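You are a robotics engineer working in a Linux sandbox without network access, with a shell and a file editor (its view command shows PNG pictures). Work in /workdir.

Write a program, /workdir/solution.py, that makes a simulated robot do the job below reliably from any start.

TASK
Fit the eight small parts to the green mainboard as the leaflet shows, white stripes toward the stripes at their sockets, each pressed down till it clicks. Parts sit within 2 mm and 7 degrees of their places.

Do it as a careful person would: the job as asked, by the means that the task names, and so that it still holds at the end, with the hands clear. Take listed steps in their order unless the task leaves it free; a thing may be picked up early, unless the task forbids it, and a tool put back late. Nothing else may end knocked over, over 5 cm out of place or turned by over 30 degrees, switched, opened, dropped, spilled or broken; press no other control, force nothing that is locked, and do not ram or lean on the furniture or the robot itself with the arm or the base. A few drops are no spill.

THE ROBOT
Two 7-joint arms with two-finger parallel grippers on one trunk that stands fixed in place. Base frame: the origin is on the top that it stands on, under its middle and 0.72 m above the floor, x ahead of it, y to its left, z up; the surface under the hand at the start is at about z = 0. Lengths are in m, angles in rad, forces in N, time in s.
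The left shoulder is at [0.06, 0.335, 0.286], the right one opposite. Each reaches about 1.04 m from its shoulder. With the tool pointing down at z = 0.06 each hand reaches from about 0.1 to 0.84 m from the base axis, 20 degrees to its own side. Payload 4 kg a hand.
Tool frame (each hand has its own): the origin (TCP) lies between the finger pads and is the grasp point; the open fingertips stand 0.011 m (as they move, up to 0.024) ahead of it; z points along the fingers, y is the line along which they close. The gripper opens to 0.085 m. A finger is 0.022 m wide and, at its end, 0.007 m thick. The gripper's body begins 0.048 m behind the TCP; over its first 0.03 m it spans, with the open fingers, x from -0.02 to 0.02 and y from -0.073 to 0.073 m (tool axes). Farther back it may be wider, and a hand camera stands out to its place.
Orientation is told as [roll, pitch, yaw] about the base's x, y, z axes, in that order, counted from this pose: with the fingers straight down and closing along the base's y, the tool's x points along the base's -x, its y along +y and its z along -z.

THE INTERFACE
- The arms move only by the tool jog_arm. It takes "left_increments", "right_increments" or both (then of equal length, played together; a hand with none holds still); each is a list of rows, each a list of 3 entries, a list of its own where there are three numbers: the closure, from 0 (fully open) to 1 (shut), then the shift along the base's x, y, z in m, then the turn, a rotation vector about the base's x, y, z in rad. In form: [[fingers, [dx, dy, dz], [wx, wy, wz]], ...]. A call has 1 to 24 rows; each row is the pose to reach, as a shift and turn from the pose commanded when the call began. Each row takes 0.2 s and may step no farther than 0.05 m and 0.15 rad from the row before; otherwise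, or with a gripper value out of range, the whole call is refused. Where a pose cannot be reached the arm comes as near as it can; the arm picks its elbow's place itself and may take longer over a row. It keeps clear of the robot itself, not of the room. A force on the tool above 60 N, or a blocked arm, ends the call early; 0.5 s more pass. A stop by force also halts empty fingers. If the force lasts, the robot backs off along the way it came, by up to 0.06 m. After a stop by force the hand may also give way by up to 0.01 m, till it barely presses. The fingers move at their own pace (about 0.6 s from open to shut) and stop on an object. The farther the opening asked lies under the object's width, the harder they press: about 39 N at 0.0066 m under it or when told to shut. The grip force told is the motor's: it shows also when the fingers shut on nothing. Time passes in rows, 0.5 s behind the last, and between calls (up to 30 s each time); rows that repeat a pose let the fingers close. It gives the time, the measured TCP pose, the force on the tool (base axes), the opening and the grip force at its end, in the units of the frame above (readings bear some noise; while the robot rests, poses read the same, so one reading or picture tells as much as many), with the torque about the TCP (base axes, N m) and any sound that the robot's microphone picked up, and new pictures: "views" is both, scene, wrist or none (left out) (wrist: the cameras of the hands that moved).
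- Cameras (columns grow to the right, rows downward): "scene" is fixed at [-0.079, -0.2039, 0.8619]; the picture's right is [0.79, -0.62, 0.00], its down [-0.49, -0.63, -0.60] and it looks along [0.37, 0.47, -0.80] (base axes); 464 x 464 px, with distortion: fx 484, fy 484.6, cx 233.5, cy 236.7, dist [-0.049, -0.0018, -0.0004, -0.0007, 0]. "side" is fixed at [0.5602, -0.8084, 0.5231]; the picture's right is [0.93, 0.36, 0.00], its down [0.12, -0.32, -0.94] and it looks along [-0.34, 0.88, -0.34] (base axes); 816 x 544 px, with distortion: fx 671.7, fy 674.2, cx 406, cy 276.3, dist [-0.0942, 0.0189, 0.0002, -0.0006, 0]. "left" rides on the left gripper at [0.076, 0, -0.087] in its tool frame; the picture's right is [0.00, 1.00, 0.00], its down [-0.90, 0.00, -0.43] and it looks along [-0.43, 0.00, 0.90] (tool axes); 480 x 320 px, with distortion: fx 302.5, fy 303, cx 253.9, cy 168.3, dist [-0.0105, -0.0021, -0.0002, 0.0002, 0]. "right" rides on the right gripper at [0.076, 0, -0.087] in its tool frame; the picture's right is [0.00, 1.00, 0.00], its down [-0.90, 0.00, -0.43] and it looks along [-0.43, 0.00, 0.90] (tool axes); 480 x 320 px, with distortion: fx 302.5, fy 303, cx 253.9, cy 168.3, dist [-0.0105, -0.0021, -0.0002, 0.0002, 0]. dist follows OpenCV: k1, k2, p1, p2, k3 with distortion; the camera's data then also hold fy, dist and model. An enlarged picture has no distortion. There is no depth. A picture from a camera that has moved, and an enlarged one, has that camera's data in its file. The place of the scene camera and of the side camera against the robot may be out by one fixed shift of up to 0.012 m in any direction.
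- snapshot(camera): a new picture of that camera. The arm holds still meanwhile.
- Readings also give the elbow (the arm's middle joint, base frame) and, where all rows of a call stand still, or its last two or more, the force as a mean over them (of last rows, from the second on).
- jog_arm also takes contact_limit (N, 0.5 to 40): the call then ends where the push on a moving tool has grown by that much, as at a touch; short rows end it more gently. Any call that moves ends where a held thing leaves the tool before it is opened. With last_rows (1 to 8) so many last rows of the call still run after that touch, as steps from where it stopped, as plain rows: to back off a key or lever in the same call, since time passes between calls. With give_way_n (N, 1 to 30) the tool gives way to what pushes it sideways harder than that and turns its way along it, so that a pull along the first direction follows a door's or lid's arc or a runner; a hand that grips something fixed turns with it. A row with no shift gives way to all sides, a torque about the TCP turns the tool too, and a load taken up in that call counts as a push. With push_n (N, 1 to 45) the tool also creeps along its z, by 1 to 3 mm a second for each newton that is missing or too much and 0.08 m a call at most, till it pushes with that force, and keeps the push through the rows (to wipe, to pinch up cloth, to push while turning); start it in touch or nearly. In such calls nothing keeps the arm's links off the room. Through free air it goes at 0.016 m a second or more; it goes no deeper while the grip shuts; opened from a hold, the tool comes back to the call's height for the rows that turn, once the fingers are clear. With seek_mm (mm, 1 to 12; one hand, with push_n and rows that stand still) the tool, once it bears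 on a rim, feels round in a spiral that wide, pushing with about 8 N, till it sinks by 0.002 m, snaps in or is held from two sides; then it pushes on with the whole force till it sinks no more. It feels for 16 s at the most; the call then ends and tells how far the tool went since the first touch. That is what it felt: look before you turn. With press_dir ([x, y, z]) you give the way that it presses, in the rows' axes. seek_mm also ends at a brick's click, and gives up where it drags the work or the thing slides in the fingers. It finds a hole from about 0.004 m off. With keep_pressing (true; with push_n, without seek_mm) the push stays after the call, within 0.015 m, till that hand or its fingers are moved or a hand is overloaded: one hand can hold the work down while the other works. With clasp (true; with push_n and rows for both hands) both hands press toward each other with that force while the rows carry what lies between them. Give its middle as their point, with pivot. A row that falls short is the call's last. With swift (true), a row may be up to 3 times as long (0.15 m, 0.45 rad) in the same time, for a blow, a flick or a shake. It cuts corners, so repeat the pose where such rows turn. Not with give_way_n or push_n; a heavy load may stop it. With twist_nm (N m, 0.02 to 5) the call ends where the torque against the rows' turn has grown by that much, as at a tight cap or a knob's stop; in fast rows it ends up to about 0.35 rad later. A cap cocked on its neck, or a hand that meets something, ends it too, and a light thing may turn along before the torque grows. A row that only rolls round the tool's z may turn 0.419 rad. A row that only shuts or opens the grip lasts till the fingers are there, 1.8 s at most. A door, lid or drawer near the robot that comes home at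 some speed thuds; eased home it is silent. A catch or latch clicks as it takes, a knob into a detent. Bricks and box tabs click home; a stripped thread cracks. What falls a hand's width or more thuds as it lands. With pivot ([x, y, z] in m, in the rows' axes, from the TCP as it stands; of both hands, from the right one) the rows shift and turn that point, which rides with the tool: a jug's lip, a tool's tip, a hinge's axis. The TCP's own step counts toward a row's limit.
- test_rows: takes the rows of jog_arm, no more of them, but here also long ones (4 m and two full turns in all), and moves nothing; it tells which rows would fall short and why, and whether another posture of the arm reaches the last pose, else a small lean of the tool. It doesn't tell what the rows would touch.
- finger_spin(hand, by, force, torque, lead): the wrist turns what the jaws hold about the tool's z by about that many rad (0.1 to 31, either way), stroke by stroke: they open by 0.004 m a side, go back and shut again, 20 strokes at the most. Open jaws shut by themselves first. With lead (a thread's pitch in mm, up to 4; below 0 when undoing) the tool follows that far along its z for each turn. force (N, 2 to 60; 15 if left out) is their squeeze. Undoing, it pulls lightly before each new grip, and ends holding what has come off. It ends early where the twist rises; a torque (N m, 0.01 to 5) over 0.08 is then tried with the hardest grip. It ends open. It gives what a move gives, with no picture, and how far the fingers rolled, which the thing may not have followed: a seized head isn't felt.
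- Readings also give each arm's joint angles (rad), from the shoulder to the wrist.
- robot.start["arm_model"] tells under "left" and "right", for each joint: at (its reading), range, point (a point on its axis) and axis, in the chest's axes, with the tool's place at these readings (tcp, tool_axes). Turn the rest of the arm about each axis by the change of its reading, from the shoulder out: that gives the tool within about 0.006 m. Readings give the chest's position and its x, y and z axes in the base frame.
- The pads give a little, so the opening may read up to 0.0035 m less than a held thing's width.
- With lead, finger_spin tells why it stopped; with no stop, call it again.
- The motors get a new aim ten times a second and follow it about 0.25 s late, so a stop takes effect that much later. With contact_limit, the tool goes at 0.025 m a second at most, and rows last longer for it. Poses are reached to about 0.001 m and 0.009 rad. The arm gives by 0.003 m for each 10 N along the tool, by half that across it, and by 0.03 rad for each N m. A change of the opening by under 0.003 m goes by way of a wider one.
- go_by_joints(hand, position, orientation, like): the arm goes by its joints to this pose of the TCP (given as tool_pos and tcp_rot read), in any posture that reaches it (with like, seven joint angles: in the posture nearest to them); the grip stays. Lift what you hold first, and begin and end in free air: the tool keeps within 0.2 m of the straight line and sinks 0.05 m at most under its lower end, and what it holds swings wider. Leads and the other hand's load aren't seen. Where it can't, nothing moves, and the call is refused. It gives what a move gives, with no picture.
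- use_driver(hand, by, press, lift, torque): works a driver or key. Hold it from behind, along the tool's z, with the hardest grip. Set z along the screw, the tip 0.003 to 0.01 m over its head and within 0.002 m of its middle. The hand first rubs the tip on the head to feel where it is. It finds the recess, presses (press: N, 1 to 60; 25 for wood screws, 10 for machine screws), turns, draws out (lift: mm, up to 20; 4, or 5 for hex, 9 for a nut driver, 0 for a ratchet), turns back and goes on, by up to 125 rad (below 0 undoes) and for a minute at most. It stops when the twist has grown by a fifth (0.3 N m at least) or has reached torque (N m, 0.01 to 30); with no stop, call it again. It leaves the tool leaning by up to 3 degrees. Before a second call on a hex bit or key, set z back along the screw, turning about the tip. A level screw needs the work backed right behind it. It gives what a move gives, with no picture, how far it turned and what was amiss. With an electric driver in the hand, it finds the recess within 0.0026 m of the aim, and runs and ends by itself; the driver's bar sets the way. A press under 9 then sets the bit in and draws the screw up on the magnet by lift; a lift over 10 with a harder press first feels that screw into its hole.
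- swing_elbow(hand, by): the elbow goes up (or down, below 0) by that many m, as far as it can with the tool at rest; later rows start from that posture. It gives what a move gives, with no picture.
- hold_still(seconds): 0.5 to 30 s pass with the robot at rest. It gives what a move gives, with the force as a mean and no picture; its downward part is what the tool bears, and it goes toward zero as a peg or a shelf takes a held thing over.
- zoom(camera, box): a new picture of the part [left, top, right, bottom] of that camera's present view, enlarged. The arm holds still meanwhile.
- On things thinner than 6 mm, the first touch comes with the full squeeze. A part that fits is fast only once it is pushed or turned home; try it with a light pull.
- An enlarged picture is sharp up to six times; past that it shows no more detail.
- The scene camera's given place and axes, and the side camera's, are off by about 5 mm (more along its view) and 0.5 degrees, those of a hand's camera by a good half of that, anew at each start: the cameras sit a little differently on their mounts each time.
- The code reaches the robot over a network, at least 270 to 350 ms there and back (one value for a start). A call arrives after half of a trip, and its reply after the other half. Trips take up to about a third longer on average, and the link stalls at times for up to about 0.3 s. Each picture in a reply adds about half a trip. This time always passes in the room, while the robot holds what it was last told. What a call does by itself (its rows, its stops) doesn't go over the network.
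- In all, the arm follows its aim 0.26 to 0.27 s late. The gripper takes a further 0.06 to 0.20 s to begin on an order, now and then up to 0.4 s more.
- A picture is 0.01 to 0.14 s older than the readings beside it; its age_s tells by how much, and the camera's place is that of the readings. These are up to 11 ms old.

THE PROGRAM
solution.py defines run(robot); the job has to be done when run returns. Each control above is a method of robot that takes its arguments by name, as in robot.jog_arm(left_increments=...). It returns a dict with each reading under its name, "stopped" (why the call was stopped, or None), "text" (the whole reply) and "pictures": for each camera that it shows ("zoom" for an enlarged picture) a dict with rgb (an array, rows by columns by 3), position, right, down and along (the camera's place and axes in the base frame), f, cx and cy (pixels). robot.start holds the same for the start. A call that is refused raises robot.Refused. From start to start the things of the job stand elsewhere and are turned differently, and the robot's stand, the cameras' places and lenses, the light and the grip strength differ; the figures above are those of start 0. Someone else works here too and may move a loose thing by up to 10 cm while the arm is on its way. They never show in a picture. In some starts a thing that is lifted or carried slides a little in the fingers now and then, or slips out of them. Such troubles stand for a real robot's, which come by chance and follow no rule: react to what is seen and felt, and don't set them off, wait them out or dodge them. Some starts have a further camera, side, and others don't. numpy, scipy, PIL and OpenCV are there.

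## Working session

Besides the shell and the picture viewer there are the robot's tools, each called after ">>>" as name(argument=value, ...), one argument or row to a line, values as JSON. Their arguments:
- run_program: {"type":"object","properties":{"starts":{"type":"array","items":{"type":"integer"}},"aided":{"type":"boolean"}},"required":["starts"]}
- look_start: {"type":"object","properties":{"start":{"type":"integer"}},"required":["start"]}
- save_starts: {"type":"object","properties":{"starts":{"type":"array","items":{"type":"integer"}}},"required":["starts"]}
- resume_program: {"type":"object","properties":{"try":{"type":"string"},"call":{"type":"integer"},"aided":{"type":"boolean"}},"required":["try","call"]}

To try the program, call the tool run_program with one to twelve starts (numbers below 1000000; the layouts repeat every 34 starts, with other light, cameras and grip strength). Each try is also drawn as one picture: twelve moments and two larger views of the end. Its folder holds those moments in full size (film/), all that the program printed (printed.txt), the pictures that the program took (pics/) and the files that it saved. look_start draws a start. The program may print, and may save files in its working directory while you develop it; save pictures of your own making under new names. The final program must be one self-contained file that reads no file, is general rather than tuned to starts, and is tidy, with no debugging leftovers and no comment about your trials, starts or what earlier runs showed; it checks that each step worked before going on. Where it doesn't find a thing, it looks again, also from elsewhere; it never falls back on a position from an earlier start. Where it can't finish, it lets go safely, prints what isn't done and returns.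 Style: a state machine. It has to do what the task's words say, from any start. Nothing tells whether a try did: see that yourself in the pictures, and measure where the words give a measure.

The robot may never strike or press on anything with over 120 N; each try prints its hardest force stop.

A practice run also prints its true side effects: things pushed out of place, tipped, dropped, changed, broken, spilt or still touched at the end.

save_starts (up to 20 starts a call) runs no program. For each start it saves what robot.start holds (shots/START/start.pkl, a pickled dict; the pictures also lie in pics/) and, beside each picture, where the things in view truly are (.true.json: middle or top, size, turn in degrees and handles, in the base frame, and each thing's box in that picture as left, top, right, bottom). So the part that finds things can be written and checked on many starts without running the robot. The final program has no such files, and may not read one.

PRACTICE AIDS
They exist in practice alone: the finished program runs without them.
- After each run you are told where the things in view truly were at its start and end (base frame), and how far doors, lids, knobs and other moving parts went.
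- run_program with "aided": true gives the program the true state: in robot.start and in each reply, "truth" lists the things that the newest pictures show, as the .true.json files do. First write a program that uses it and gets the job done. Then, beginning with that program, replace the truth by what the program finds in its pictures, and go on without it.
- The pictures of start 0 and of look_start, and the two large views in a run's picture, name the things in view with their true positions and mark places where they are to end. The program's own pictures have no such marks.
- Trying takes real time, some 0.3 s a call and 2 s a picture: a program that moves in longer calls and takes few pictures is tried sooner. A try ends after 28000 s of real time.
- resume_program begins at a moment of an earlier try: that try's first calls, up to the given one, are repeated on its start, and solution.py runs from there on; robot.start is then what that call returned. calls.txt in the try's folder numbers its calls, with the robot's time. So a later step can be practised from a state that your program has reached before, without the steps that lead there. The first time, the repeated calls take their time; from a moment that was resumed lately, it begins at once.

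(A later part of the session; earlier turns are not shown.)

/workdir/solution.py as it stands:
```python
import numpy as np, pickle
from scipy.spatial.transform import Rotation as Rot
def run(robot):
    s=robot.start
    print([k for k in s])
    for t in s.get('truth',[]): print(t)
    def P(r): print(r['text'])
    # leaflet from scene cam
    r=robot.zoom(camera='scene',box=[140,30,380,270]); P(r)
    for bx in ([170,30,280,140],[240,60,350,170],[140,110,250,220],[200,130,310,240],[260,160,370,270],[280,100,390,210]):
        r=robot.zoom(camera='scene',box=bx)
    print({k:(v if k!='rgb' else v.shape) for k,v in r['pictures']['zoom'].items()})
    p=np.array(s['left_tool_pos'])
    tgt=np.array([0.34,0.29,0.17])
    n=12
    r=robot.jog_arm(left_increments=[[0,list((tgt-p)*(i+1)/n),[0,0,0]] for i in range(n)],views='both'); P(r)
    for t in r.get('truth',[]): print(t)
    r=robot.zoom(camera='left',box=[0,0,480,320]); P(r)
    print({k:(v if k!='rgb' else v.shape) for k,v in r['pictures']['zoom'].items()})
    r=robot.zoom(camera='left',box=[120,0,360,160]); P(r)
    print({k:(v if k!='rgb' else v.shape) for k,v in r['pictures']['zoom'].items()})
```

>>> run_program(
  starts=[4],
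  aided=true,
)

```text
start 4: the program ran to its end; ended at 8 s after 10 calls; force stops 0; side effects: none; picture: runs/003_start4/film.png
truly, at the start (base frame, m): driver module middle [0.33, 0.477, 0.012], turned 74.0 degrees; driver module middle [0.225, 0.509, 0.012], turned 9.0 degrees; driver module middle [0.147, 0.228, 0.012], turned -11.0 degrees; processor module middle [0.179, 0.18, 0.01], turned 101.0 degrees; plug-in relay middle [0.183, 0.304, 0.017], turned -55.0 degrees; flat fuse middle [0.425, 0.161, 0.002], turned -14.0 degrees; motor connector middle [0.419, 0.436, 0.011], turned -179.0 degrees; power connector middle [0.169, 0.103, 0.011], turned -126.0 degrees; thumb nut middle [0.355, -0.084, 0.022], turned -90.0 degrees; ring roller middle [0.301, -0.072, 0.019], turned -90.0 degrees; thumb nut middle [0.355, -0.136, 0.022], turned -90.0 degrees; ring roller middle [0.263, -0.072, 0.019], turned -90.0 degrees; ring roller middle [0.301, -0.11, 0.019], turned -90.0 degrees; peg holder middle [0.315, -0.11, 0.008], turned -90.0 degrees; ring roller middle [0.263, -0.11, 0.019], turned -90.0 degrees; ring roller middle [0.301, -0.148, 0.019], turned -90.0 degrees
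truly, at the end (base frame, m): driver module middle [0.33, 0.477, 0.012], turned 74.0 degrees; driver module middle [0.225, 0.509, 0.012], turned 9.0 degrees; driver module middle [0.147, 0.228, 0.012], turned -11.0 degrees; processor module middle [0.179, 0.18, 0.01], turned 101.0 degrees; plug-in relay middle [0.183, 0.304, 0.017], turned -55.0 degrees; flat fuse middle [0.425, 0.161, 0.002], turned -14.0 degrees; motor connector middle [0.419, 0.436, 0.011], turned -179.0 degrees; power connector middle [0.169, 0.103, 0.011], turned -126.0 degrees; fuse holder middle [0.27, 0.405, 0.007], turned -90.0 degrees; mainboard leaflet middle [0.57, 0.363, 0.133], turned -95.0 degrees; thumb nut middle [0.355, -0.084, 0.022], turned -90.0 degrees; ring roller middle [0.301, -0.072, 0.019], turned -90.0 degrees; thumb nut middle [0.355, -0.136, 0.022], turned -90.0 degrees; ring roller middle [0.263, -0.072, 0.019], turned -90.0 degrees; ring roller middle [0.301, -0.11, 0.019], turned -90.0 degrees; peg holder middle [0.315, -0.11, 0.008], turned -90.0 degrees
 -11.0, 'tilt': 0, 'foot_top_z': [0.0, 0.023]}
{'name': 'processor module', 'centre': [0.179, 0.18, 0.01], 'size': [0.021, 0.042, 0.02], 'yaw': 101.0, 'tilt': 0, 'foot_top_z': [0.0, 0.02]}
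{'name': 'plug-in relay', 'centre': [0.183, 0.304, 0.017], 'size': [0.024, 0.026, 0.033], 'yaw': -55.0, 'tilt': 0, 'foot_top_z': [0.0, 0.033]}
{'name': 'flat fuse', 'centre': [0.425, 0.161, 0.002], 'size': [0.019, 0.005, 0.019], 'yaw': -14.0, 'tilt': 87, 'foot_top_z': [-0.001, 0.005]}
{'name': 'motor connector', 'centre': [0.419, 0.436, 0.011], 'size': [0.02, 0.013, 0.021], 'yaw': -179.0, 'tilt': 0, 'foot_top_z': [0.0, 0.021]}
{'name': 'power connector', 'centre': [0.169, 0.103, 0.011], 'size': [0.015, 0.013, 0.021], 'yaw': -126.0, 'tilt': 0, 'foot_top_z': [0.0, 0.021]}
{'name': 'fuse holder', 'centre': [0.27, 0.405, 0.007], 'size': [0.034, 0.028, 0.013], 'yaw': -90.0, 'tilt': 0, 'foot_top_z': [0.0, 0.013]}
{'name': 'mainboard leaflet', 'centre': [0.57, 0.363, 0.133], 'size': [0.42, 0.193, 0.265], 'yaw': -95.0, 'tilt': 0, 'foot_top_z': [0.0, 0.265]}
{'name': 'thumb nut', 'centre': [0.355, -0.084, 0.022], 'size': [0.025, 0.025, 0.026], 'yaw': -90.0, 'tilt': 0, 'foot_top_z': [0.009, 0.035]}
{'name': 'ring roller', 'centre': [0.301, -0.072, 0.019], 'size': [0.014, 0.013, 0.02], 'yaw': -90.0, 'tilt': 0, 'foot_top_z': [0.009, 0.029]}
{'name': 'thumb nut', 'centre': [0.355, -0.136, 0.022], 'size': [0.025, 0.025, 0.026], 'yaw': -90.0, 'tilt': 0, 'foot_top_z': [0.009, 0.035]}
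{'name': 'ring roller', 'centre': [0.263, -0.072, 0.019], 'size': [0.014, 0.013, 0.02], 'yaw': -90.0, 'tilt': 0, 'foot_top_z': [0.009, 0.029]}
{'name': 'ring roller', 'centre': [0.301, -0.11, 0.019], 'size': [0.014, 0.013, 0.02], 'yaw': -90.0, 'tilt': 0, 'foot_top_z': [0.009, 0.029]}
{'name': 'peg holder', 'centre': [0.315, -0.11, 0.008], 'size': [0.116, 0.14, 0.015], 'yaw': -90.0, 'tilt': 0, 'foot_top_z': [0.0, 0.015]}
0.99 times; it has an f, cx and cy of its own
{'position': array([0.2641, 0.2892, 0.2561]), 'right': array([-0.0016,  1.    , -0.002 ]), 'down': array([0.9028, 0.0024, 0.4301]), 'along': array([ 0.4301, -0.001 , -0.9028]), 'f': 298.8, 'cx': 254.2, 'cy': 168.1, 'age_s': 0.043, 'rgb': (320, 480, 3)}
1.99 times; it has an f, cx and cy of its own
{'position': array([0.2641, 0.2893, 0.2561]), 'right': array([-0.0015,  1.    , -0.002 ]), 'down': array([0.9027, 0.0023, 0.4302]), 'along': array([ 0.4302, -0.0011, -0.9027]), 'f': 601.6, 'cx': 267.9, 'cy': 336.1, 'age_s': 0.049, 'rgb': (320, 480, 3)}
```

```bash
cd /workdir; ls -R runs/003_start4; cat runs/003_start4/calls.txt | cut -c1-200; grep -v "^{'name" runs/003_start4/printed.txt | cut -c1-250; python3 - <<'E'
from PIL import Image
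import glob, numpy as np
fs=sorted(glob.glob('/workdir/runs/003_start4/pics/*zoom*.png'))
for f in fs: print(f,Image.open(f).size)
ims=[np.array(Image.open(f).convert('RGB')) for f in fs[1:7]]
Image.fromarray(np.vstack([np.hstack(ims[:3]),np.hstack(ims[3:])])).save('/workdir/view/a.png')
E
```

```text
runs/003_start4:
calls.txt
film
film.png
pics
printed.txt
solution.py

runs/003_start4/film:
00_0s.png
01_0s.png
02_0s.png
03_6s.png
04_6s.png
05_6s.png
06_6s.png
07_6s.png
08_6s.png
09_8s.png
10_8s.png
11_8s.png

runs/003_start4/pics:
000_left.json
000_left.png
000_right.json
000_right.png
000_scene.json
000_scene.png
000_side.json
000_side.png
001_zoom.json
001_zoom.png
002_zoom.json
002_zoom.png
003_zoom.json
003_zoom.png
004_zoom.json
004_zoom.png
005_zoom.json
005_zoom.png
006_zoom.json
006_zoom.png
007_zoom.json
007_zoom.png
008_left.json
008_left.png
008_scene.json
008_scene.png
009_zoom.json
009_zoom.png
010_zoom.json
010_zoom.png
1 0.2 s zoom
2 0.7 s zoom
3 1.1 s zoom
4 1.5 s zoom
5 2.0 s zoom
6 2.4 s zoom
7 2.9 s zoom
8 6.5 s jog_arm
9 7.1 s zoom
10 7.5 s zoom
['stopped', 'text', 'clock', 'left_tool_pos', 'left_tcp_rot', 'left_wrist_force', 'left_ft_torque', 'left_gripper_width', 'left_grasp_force', 'left_joint angles', 'left_elbow', 'right_tool_pos', 'right_tcp_rot', 'right_wrist_force', 'right_ft_torque'
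1.92 times; it has an f, cx and cy of its own
{'position': array([-0.1659, -0.1039,  0.8408]), 'right': array([ 0.5651, -0.825 ,  0.    ]), 'down': array([-0.6134, -0.4202, -0.6687]), 'along': array([ 0.5517,  0.3779, -0.7436]), 'f': 2355.4, 'cx': -194.2, 'cy': 574.5, 'age_s': 0.033, 'rgb': (464
clock: 6.5
left_tool_pos: [0.3401, 0.29, 0.1685]
left_tcp_rot: [0.002, 0.0, 0.0]
left_wrist_force: [-0.5, 0.2, 0.5]
left_ft_torque: [0.02, 0.02, -0.03]
left_gripper_width: 0.085
left_grasp_force: 0.0
left_joint angles: [0.829, 0.173, 0.792, 2.236, -0.169, 0.792, -3.065]
left_elbow: [0.1166, 0.2793, 0.7006]
right_tool_pos: [0.3762, 0.005, 0.2746]
right_tcp_rot: [0.0, 0.0, 0.0]
right_wrist_force: [0.8, -0.7, 0.8]
right_ft_torque: [0.0, 0.03, -0.02]
right_gripper_width: 0.0857
right_grasp_force: 0.0
right_joint angles: [0.792, 0.391, -0.028, 1.473, 0.01, 1.278, 2.32]
right_elbow: [0.1771, -0.2196, 0.6769]
left joints allow a turn about the tool's z of: [6.283, 0.0]
chest position: [0.0001, 0.0001, 0.2857]
chest axes: [[1.0, 0.0, 0.0], [0.0, 1.0, 0.0], [0.0, 0.0, 1.0]]
0.99 times; it has an f, cx and cy of its own
{'position': array([0.2641, 0.2892, 0.2561]), 'right': array([-0.0016,  1.    , -0.002 ]), 'down': array([0.9028, 0.0024, 0.4301]), 'along': array([ 0.4301, -0.001 , -0.9028]), 'f': 298.8, 'cx': 254.2, 'cy': 168.1, 'age_s': 0.043, 'rgb': (320, 480, 3
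1.99 times; it has an f, cx and cy of its own
{'position': array([0.2641, 0.2893, 0.2561]), 'right': array([-0.0015,  1.    , -0.002 ]), 'down': array([0.9027, 0.0023, 0.4302]), 'along': array([ 0.4302, -0.0011, -0.9027]), 'f': 601.6, 'cx': 267.9, 'cy': 336.1, 'age_s': 0.049, 'rgb': (320, 480, 3
/workdir/runs/003_start4/pics/001_zoom.png (464, 464)
/workdir/runs/003_start4/pics/002_zoom.png (464, 464)
/workdir/runs/003_start4/pics/003_zoom.png (464, 464)
/workdir/runs/003_start4/pics/004_zoom.png (464, 464)
/workdir/runs/003_start4/pics/005_zoom.png (464, 464)
/workdir/runs/003_start4/pics/006_zoom.png (464, 464)
/workdir/runs/003_start4/pics/007_zoom.png (464, 464)
/workdir/runs/003_start4/pics/009_zoom.png (480, 320)
/workdir/runs/003_start4/pics/010_zoom.png (480, 320)
```

View /workdir/view/a.png

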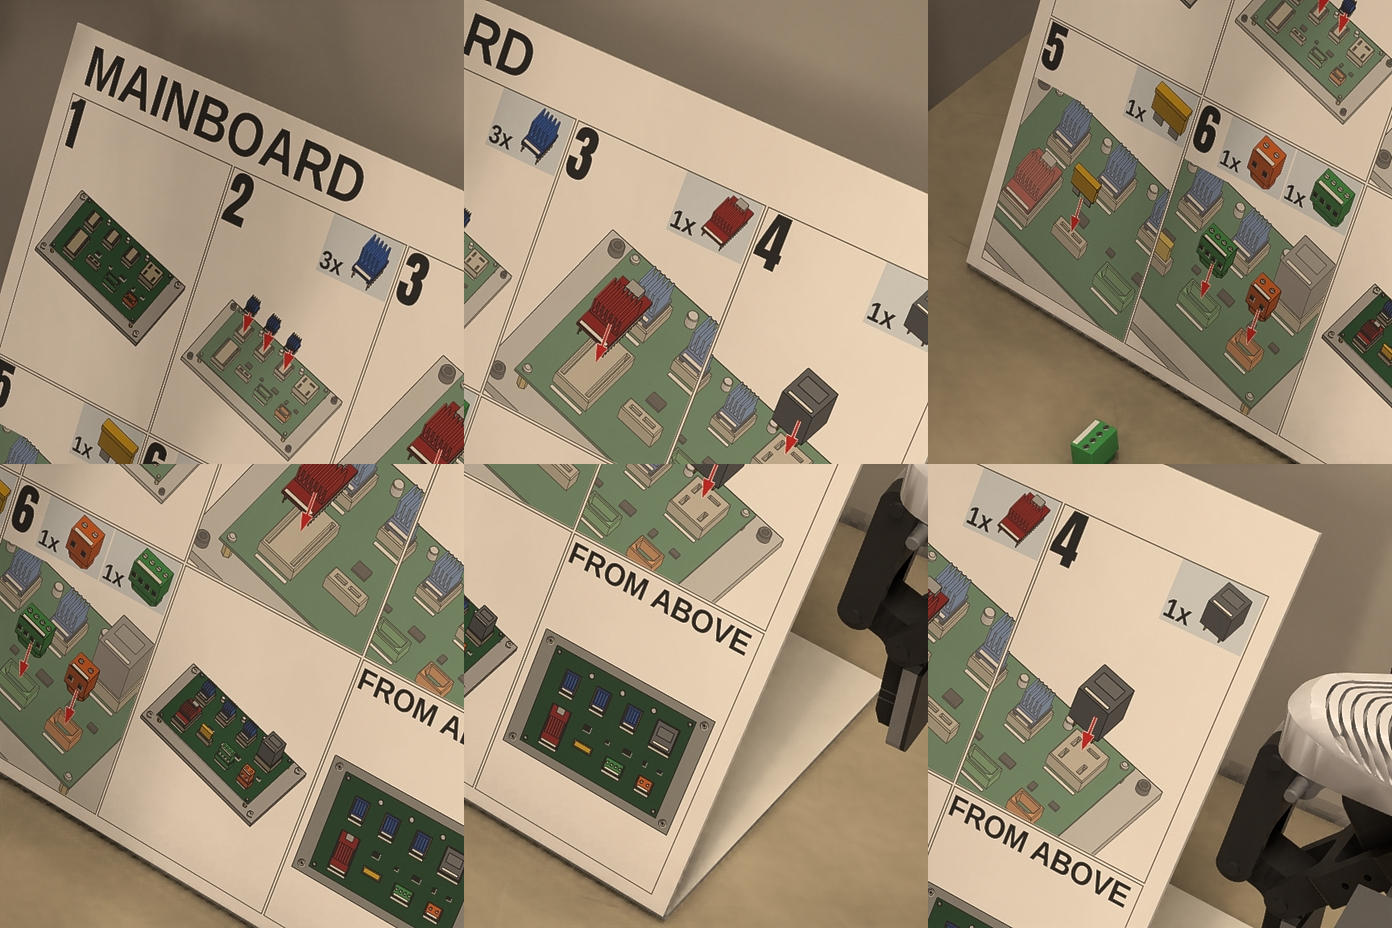

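```bash
cd /workdir; cat > dev/mo.py <<'E'
import sys, numpy as np, cv2
# usage: mo.py out cols scale files...
out,cols,sc=sys.argv[1],int(sys.argv[2]),float(sys.argv[3]); fs=sys.argv[4:]
ims=[cv2.imread(f) for f in fs]
ims=[cv2.resize(i,None,fx=sc,fy=sc,interpolation=cv2.INTER_CUBIC if sc>1 else cv2.INTER_AREA) for i in ims]
h=max(i.shape[0] for i in ims); w=max(i.shape[1] for i in ims)
rows=(len(ims)+cols-1)//cols
M=np.zeros((rows*h,cols*w,3),np.uint8)
for k,(i,f) in enumerate(zip(ims,fs)):
    cv2.putText(i,f.split('/')[-1][:-4],(3,12),0,0.42,(0,255,255),1)
    M[k//cols*h:k//cols*h+i.shape[0],k%cols*w:k%cols*w+i.shape[1]]=i
cv2.imwrite(out,M)
E
python3 dev/mo.py view/a.png 2 1.5 runs/003_start4/pics/008_left.png runs/003_start4/pics/009_zoom.png runs/003_start4/pics/010_zoom.png
```

```text
(no output)
```

View /workdir/view/a.png

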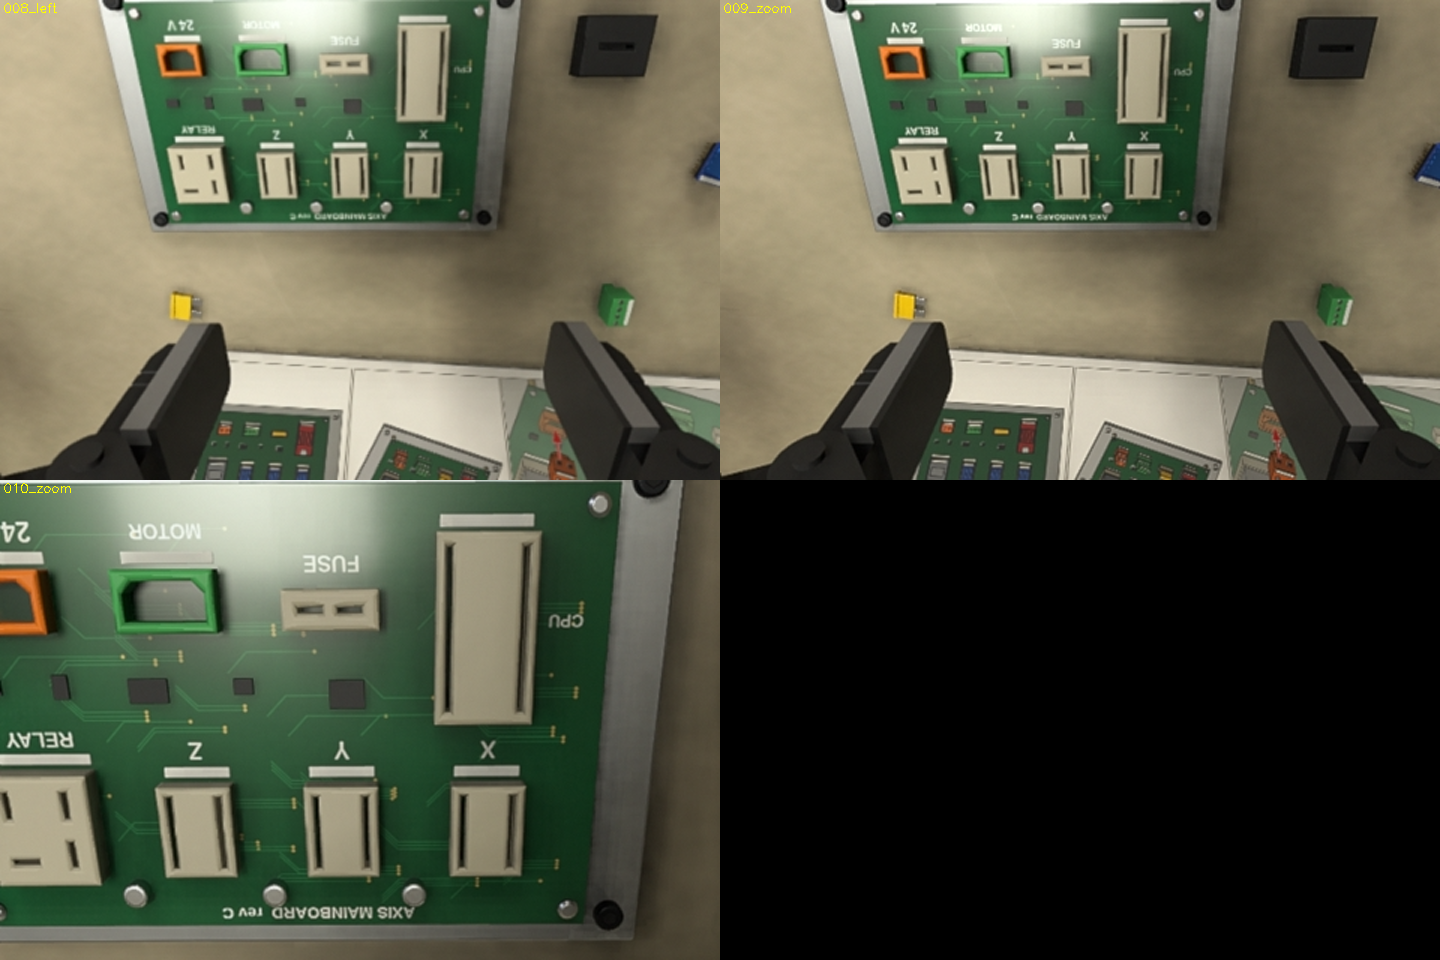

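```bash
cd /workdir; cat > dev/ex_base.py <<'E'
import numpy as np, pickle, math
from scipy.spatial.transform import Rotation as Rot
R0=np.diag([-1.,1,-1])
def rz(a): return Rot.from_rotvec([0,0,a]).as_matrix()
def ry(a): return Rot.from_rotvec([0,a,0]).as_matrix()
def rx(a): return Rot.from_rotvec([a,0,0]).as_matrix()
class B:
    def __init__(s,robot):
        s.r=robot; s.last=robot.start; s.log=[]; s.g={'left':0,'right':0}
    def pose(s,h):
        return np.array(s.last[h+'_tool_pos']), Rot.from_euler('xyz',s.last[h+'_tcp_rot']).as_matrix()@R0
    def show(s,h,tag=''):
        r=s.last
        print(tag,r['clock'],r[h+'_tool_pos'],r[h+'_tcp_rot'],'F',r[h+'_wrist_force'],'w',r[h+'_gripper_width'],r[h+'_grasp_force'],'q',r[h+'_joint angles'],'STOP' if r['stopped'] else '',r['stopped'] or '')
    def move(s,h,p,R,g=None,step=0.04,**kw):
        if g is not None: s.g[h]=g
        for k in range(4):
            p0,Ra=s.pose(h)
            d=np.array(p)-p0; w=Rot.from_matrix(R@Ra.T).as_rotvec()
            n=max(1,math.ceil(max(np.linalg.norm(d)/step,np.linalg.norm(w)/0.14)))
            m=min(n,23)
            rows=[[s.g[h],list(d*(i+1)/n),list(w*(i+1)/n)] for i in range(m)]
            rows.append(rows[-1])
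            s.last=s.r.jog_arm(**{h+'_increments':rows},**kw)
            if m==n: break
        return s.last
    def joints(s,h,p,R,like=None):
        kw={} if like is None else {'like':list(like)}
        s.last=s.r.go_by_joints(hand=h,position=list(map(float,p)),orientation=list(Rot.from_matrix(R@R0.T).as_euler('xyz')),**kw)
        return s.last
    def zoom_at(s,cam,pic,X,half,tag=''):
        d=np.array(X)-pic['position']; z=d@pic['along']
        u=pic['cx']+pic['f']*(d@pic['right'])/z; v=pic['cy']+pic['f']*(d@pic['down'])/z
        H,W=pic['rgb'].shape[:2]
        hh=max(half*pic['f']/z,H/12); hw=hh*W/H
        u=np.clip(u,hw,W-hw); v=np.clip(v,hh,H-hh)
        r=s.r.zoom(camera=cam,box=[int(u-hw),int(v-hh),int(u+hw),int(v+hh)])
        s.keep(tag,cam,r['pictures']['zoom'])
    def keep(s,tag,cam,pic):
        s.log.append(dict(tag=tag,cam=cam,pic=pic,read={k:v for k,v in s.last.items() if k not in('pictures',)}))
    def snap(s,cam,tag=''):
        p=s.r.snapshot(camera=cam)['pictures'][cam]; s.keep(tag,cam,p); return p
    def save(s): pickle.dump(s.log,open('log.pkl','wb'))
CAMP=np.array([0.076,0,-0.087])
E
cat dev/ex_base.py > solution.py; cat >> solution.py <<'E'
def run(robot):
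    b=B(robot)
    T=robot.start['truth']
    parts=[t for t in T if t['name'] in('driver module','processor module','plug-in relay','flat fuse','motor connector','power connector')]
    for t in parts: b.zoom_at('side',robot.start['pictures']['side'],t['centre'],0.03,t['name'])
    b.move('left',[0.40,0.6,0.3],R0)
    b.move('right',[0.3,0.0,0.2],R0)
    for name,idx in (('power connector',0),('processor module',0),('driver module',2),('flat fuse',0)):
        t=[t for t in parts if t['name']==name][idx]; c=np.array(t['centre'])
        for yaw,tilt in ((0,25),(0,-15),(1.57,25),(1.57,-35),(-1.2,-10),(2.8,-10)):
            if name=='flat fuse' and yaw>2: continue
            if name!='flat fuse' and yaw==0 and tilt<0: yaw=0.5
            R=rz(yaw)@ry(math.radians(tilt))@R0
            p=c-R@np.array([0,0,0.072])
            p[2]=max(p[2],0.065)
            b.move('right',p,R); b.show('right',f'{name} {yaw} {tilt}')
            pic=b.snap('right',name+' full'); b.zoom_at('right',pic,c,0.024,name)
        b.move('right',[c[0]+0.03,c[1],0.15],rz(0.8)@R0)
    b.save()
E
```

```text
(no output)
```

>>> run_program(
  starts=[4],
  aided=true,
)

```text
start 4: the program ran to its end; ended at 115 s after 83 calls; force stops 0; side effects: none; picture: runs/004_start4/film.png
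truly, at the start (base frame, m): driver module middle [0.33, 0.477, 0.012], turned 74.0 degrees; driver module middle [0.225, 0.509, 0.012], turned 9.0 degrees; driver module middle [0.147, 0.228, 0.012], turned -11.0 degrees; processor module middle [0.179, 0.18, 0.01], turned 101.0 degrees; plug-in relay middle [0.183, 0.304, 0.017], turned -55.0 degrees; flat fuse middle [0.425, 0.161, 0.002], turned -14.0 degrees; motor connector middle [0.419, 0.436, 0.011], turned -179.0 degrees; power connector middle [0.169, 0.103, 0.011], turned -126.0 degrees; thumb nut middle [0.355, -0.084, 0.022], turned -90.0 degrees; ring roller middle [0.301, -0.072, 0.019], turned -90.0 degrees; thumb nut middle [0.355, -0.136, 0.022], turned -90.0 degrees; ring roller middle [0.263, -0.072, 0.019], turned -90.0 degrees; ring roller middle [0.301, -0.11, 0.019], turned -90.0 degrees; peg holder middle [0.315, -0.11, 0.008], turned -90.0 degrees; ring roller middle [0.263, -0.11, 0.019], turned -90.0 degrees; ring roller middle [0.301, -0.148, 0.019], turned -90.0 degrees
truly, at the end (base frame, m): driver module middle [0.33, 0.477, 0.012], turned 74.0 degrees; driver module middle [0.225, 0.509, 0.012], turned 9.0 degrees; driver module middle [0.147, 0.228, 0.012], turned -11.0 degrees; processor module middle [0.179, 0.18, 0.01], turned 101.0 degrees; plug-in relay middle [0.183, 0.304, 0.017], turned -55.0 degrees; flat fuse middle [0.425, 0.161, 0.002], turned -14.0 degrees; motor connector middle [0.419, 0.436, 0.011], turned -179.0 degrees; power connector middle [0.169, 0.103, 0.011], turned -126.0 degrees; mainboard leaflet middle [0.579, 0.36, 0.133], turned -92.0 degrees; thumb nut middle [0.355, -0.084, 0.022], turned -90.0 degrees; ring roller middle [0.301, -0.072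, 0.019], turned -90.0 degrees; ring roller middle [0.263, -0.072, 0.019], turned -90.0 degrees; thumb nut middle [0.355, -0.136, 0.022], turned -90.0 degrees; fuse holder middle [0.27, 0.405, 0.007], turned -90.0 degrees; peg holder middle [0.315, -0.11, 0.008], turned -90.0 degrees; ring roller middle [0.301, -0.11, 0.019], turned -90.0 degrees
.0 q [1.829, 0.953, 1.223, 1.588, -0.958, 1.431, -3.056]  
processor module 1.57 25 43.9 [0.1792, 0.2101, 0.0758] [-0.004, 0.436, 1.568] F [0.0, -0.6, 0.8] w 0.0857 0.0 q [1.674, 1.258, 0.976, 0.775, -0.702, 1.792, -2.611]  
processor module 1.57 -35 48.6 [0.1785, 0.1381, 0.0688] [0.0, -0.611, 1.571] F [0.0, -0.1, 0.3] w 0.0857 0.1 q [1.717, 0.73, 0.75, 2.32, -2.1, 0.77, -0.808]  
processor module -1.2 -10 54.5 [0.1754, 0.1918, 0.0806] [0.0, -0.171, -1.201] F [0.3, 0.4, 0.7] w 0.0857 0.0 q [1.36, 0.86, -0.08, 1.304, -2.981, -1.131, -2.697]  
processor module 2.8 -10 57.0 [0.1789, 0.189, 0.0807] [0.0, -0.176, -1.648] F [0.2, 0.4, 1.5] w 0.0857 0.1 q [1.321, 0.876, -0.073, 1.271, -3.058, -1.173, -3.06]  
driver module 0 25 64.8 [0.1776, 0.2265, 0.077] [0.0, 0.434, -0.002] F [-0.5, -0.5, -1.0] w 0.0857 0.0 q [0.773, 1.152, -0.92, 1.161, -2.721, -1.215, -1.499]  
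driver module 0.5 -15 68.1 [0.1298, 0.2193, 0.0825] [-0.002, -0.263, 0.499] F [-0.3, -0.3, 0.3] w 0.0857 0.0 q [1.189, 0.853, -0.665, 1.573, -2.203, -0.96, -1.756]  
driver module 1.57 25 70.0 [0.13, 0.2213, 0.0827] [-0.014, -0.237, 0.55] F [-1.0, 0.1, -0.8] w 0.0857 0.0 q [1.166, 0.867, -0.691, 1.55, -2.218, -0.979, -1.674]  
driver module 1.57 -35 73.6 [0.1473, 0.1867, 0.0696] [0.0, -0.606, 1.567] F [0.6, -0.1, 0.8] w 0.0857 0.0 q [0.775, 0.826, -0.787, 2.161, -0.867, -0.454, -1.85]  
driver module -1.2 -10 78.1 [0.1443, 0.2228, 0.0796] [0.161, -0.292, -0.312] F [0.3, 0.6, 0.7] w 0.0857 0.0 q [1.182, 0.942, -0.768, 1.494, -2.075, -1.154, -2.594]  
driver module 2.8 -10 84.4 [0.1592, 0.2221, 0.0822] [0.001, -0.178, 2.803] F [-0.4, 0.1, 0.2] w 0.0857 0.0 q [0.737, 1.267, -1.386, 1.384, -2.028, -1.323, 0.752]  
flat fuse 0 25 91.9 [0.4554, 0.1596, 0.0666] [0.002, 0.443, 0.003] F [-0.1, -0.2, 0.9] w 0.0857 0.0 q [0.632, 1.415, -0.96, 0.349, -2.553, -1.791, -0.942]  
flat fuse 0 -15 95.1 [0.4065, 0.1633, 0.0735] [-0.003, -0.264, -0.004] F [-0.7, -0.1, 0.3] w 0.0857 0.0 q [0.716, 0.969, -0.71, 1.377, -2.166, -1.061, -1.705]  
flat fuse 1.57 25 99.5 [0.4226, 0.187, 0.0661] [-0.04, 0.386, 1.436] F [-0.1, -1.0, 0.3] w 0.0857 0.2 q [1.038, 1.482, -0.841, 0.042, -2.115, -1.974, 0.419]  
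flat fuse 1.57 -35 103.5 [0.4251, 0.1192, 0.0659] [-0.009, -0.611, 1.573] F [-0.4, -0.1, -0.3] w 0.0857 0.1 q [-0.024, 1.222, -1.229, 1.812, -1.733, -0.567, -0.18]  
flat fuse -1.2 -10 109.8 [0.4192, 0.1728, 0.0724] [0.004, -0.175, -1.197] F [0.9, 0.8, -0.3] w 0.0857 0.2 q [0.75, 1.148, -0.771, 0.937, -2.318, -1.429, -2.594]
```

```bash
cd /workdir; ls runs/004_start4; head -12 runs/004_start4/printed.txt; python3 dev/mo.py view/a.png 4 1 $(ls runs/004_start4/pics/*zoom.png | tail -n +9); python3 dev/mo.py view/b.png 4 0.55 $(ls runs/004_start4/pics/*zoom.png | head -8)
```

```text
calls.txt
film
film.png
log.pkl
pics
printed.txt
solution.py
power connector 0 25 8.5 [0.1995, 0.1026, 0.0753] [0.002, 0.436, 0.004] F [0.1, -0.4, 0.4] w 0.0857 0.1 q [0.869, 0.798, -0.23, 1.604, -0.255, 0.991, 2.26]  
power connector 0.5 -15 11.8 [0.1529, 0.0945, 0.0812] [0.003, -0.262, 0.497] F [-0.5, 0.1, 0.4] w 0.0857 0.1 q [1.625, 0.545, 0.161, 2.037, 0.319, 0.44, 1.866]  
power connector 1.57 25 15.7 [0.1683, 0.133, 0.0767] [-0.002, 0.436, 1.569] F [0.2, -0.2, -0.4] w 0.0857 0.1 q [1.171, 1.005, -0.466, 1.197, 0.41, 1.473, 3.047]  
power connector 1.57 -35 19.8 [0.1699, 0.0628, 0.0696] [0.002, -0.611, 1.564] F [0.8, 1.1, -0.2] w 0.0857 0.2 q [1.175, 0.581, 0.106, 2.529, 0.578, -0.611, 3.021]  
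power connector -1.2 -10 26.9 [0.1648, 0.1144, 0.0817] [0.002, -0.175, -1.196] F [-0.2, -0.5, 0.0] w 0.0857 0.1 q [1.848, 0.813, 0.754, 1.644, -0.476, 1.04, 0.991]  
power connector 2.8 -10 32.2 [0.1802, 0.0987, 0.082] [0.001, -0.173, 2.801] F [0.4, 0.5, 0.6] w 0.0857 0.0 q [1.838, 0.864, 1.089, 1.854, -1.028, 1.161, -0.641]  
processor module 0 25 38.5 [0.203, 0.1291, 0.1234] [0.04, 0.15, 0.531] F [-0.8, 0.7, 0.8] w 0.0857 0.2 q [1.829, 0.955, 1.225, 1.587, -0.956, 1.433, -3.058]  
processor module 0.5 -15 40.4 [0.2028, 0.1291, 0.1234] [0.042, 0.15, 0.532] F [-0.1, -1.1, -0.8] w 0.0857 0.0 q [1.829, 0.953, 1.223, 1.588, -0.958, 1.431, -3.056]  
processor module 1.57 25 43.9 [0.1792, 0.2101, 0.0758] [-0.004, 0.436, 1.568] F [0.0, -0.6, 0.8] w 0.0857 0.0 q [1.674, 1.258, 0.976, 0.775, -0.702, 1.792, -2.611]  
processor module 1.57 -35 48.6 [0.1785, 0.1381, 0.0688] [0.0, -0.611, 1.571] F [0.0, -0.1, 0.3] w 0.0857 0.1 q [1.717, 0.73, 0.75, 2.32, -2.1, 0.77, -0.808]  
processor module -1.2 -10 54.5 [0.1754, 0.1918, 0.0806] [0.0, -0.171, -1.201] F [0.3, 0.4, 0.7] w 0.0857 0.0 q [1.36, 0.86, -0.08, 1.304, -2.981, -1.131, -2.697]  
processor module 2.8 -10 57.0 [0.1789, 0.189, 0.0807] [0.0, -0.176, -1.648] F [0.2, 0.4, 1.5] w 0.0857 0.1 q [1.321, 0.876, -0.073, 1.271, -3.058, -1.173, -3.06]  
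```

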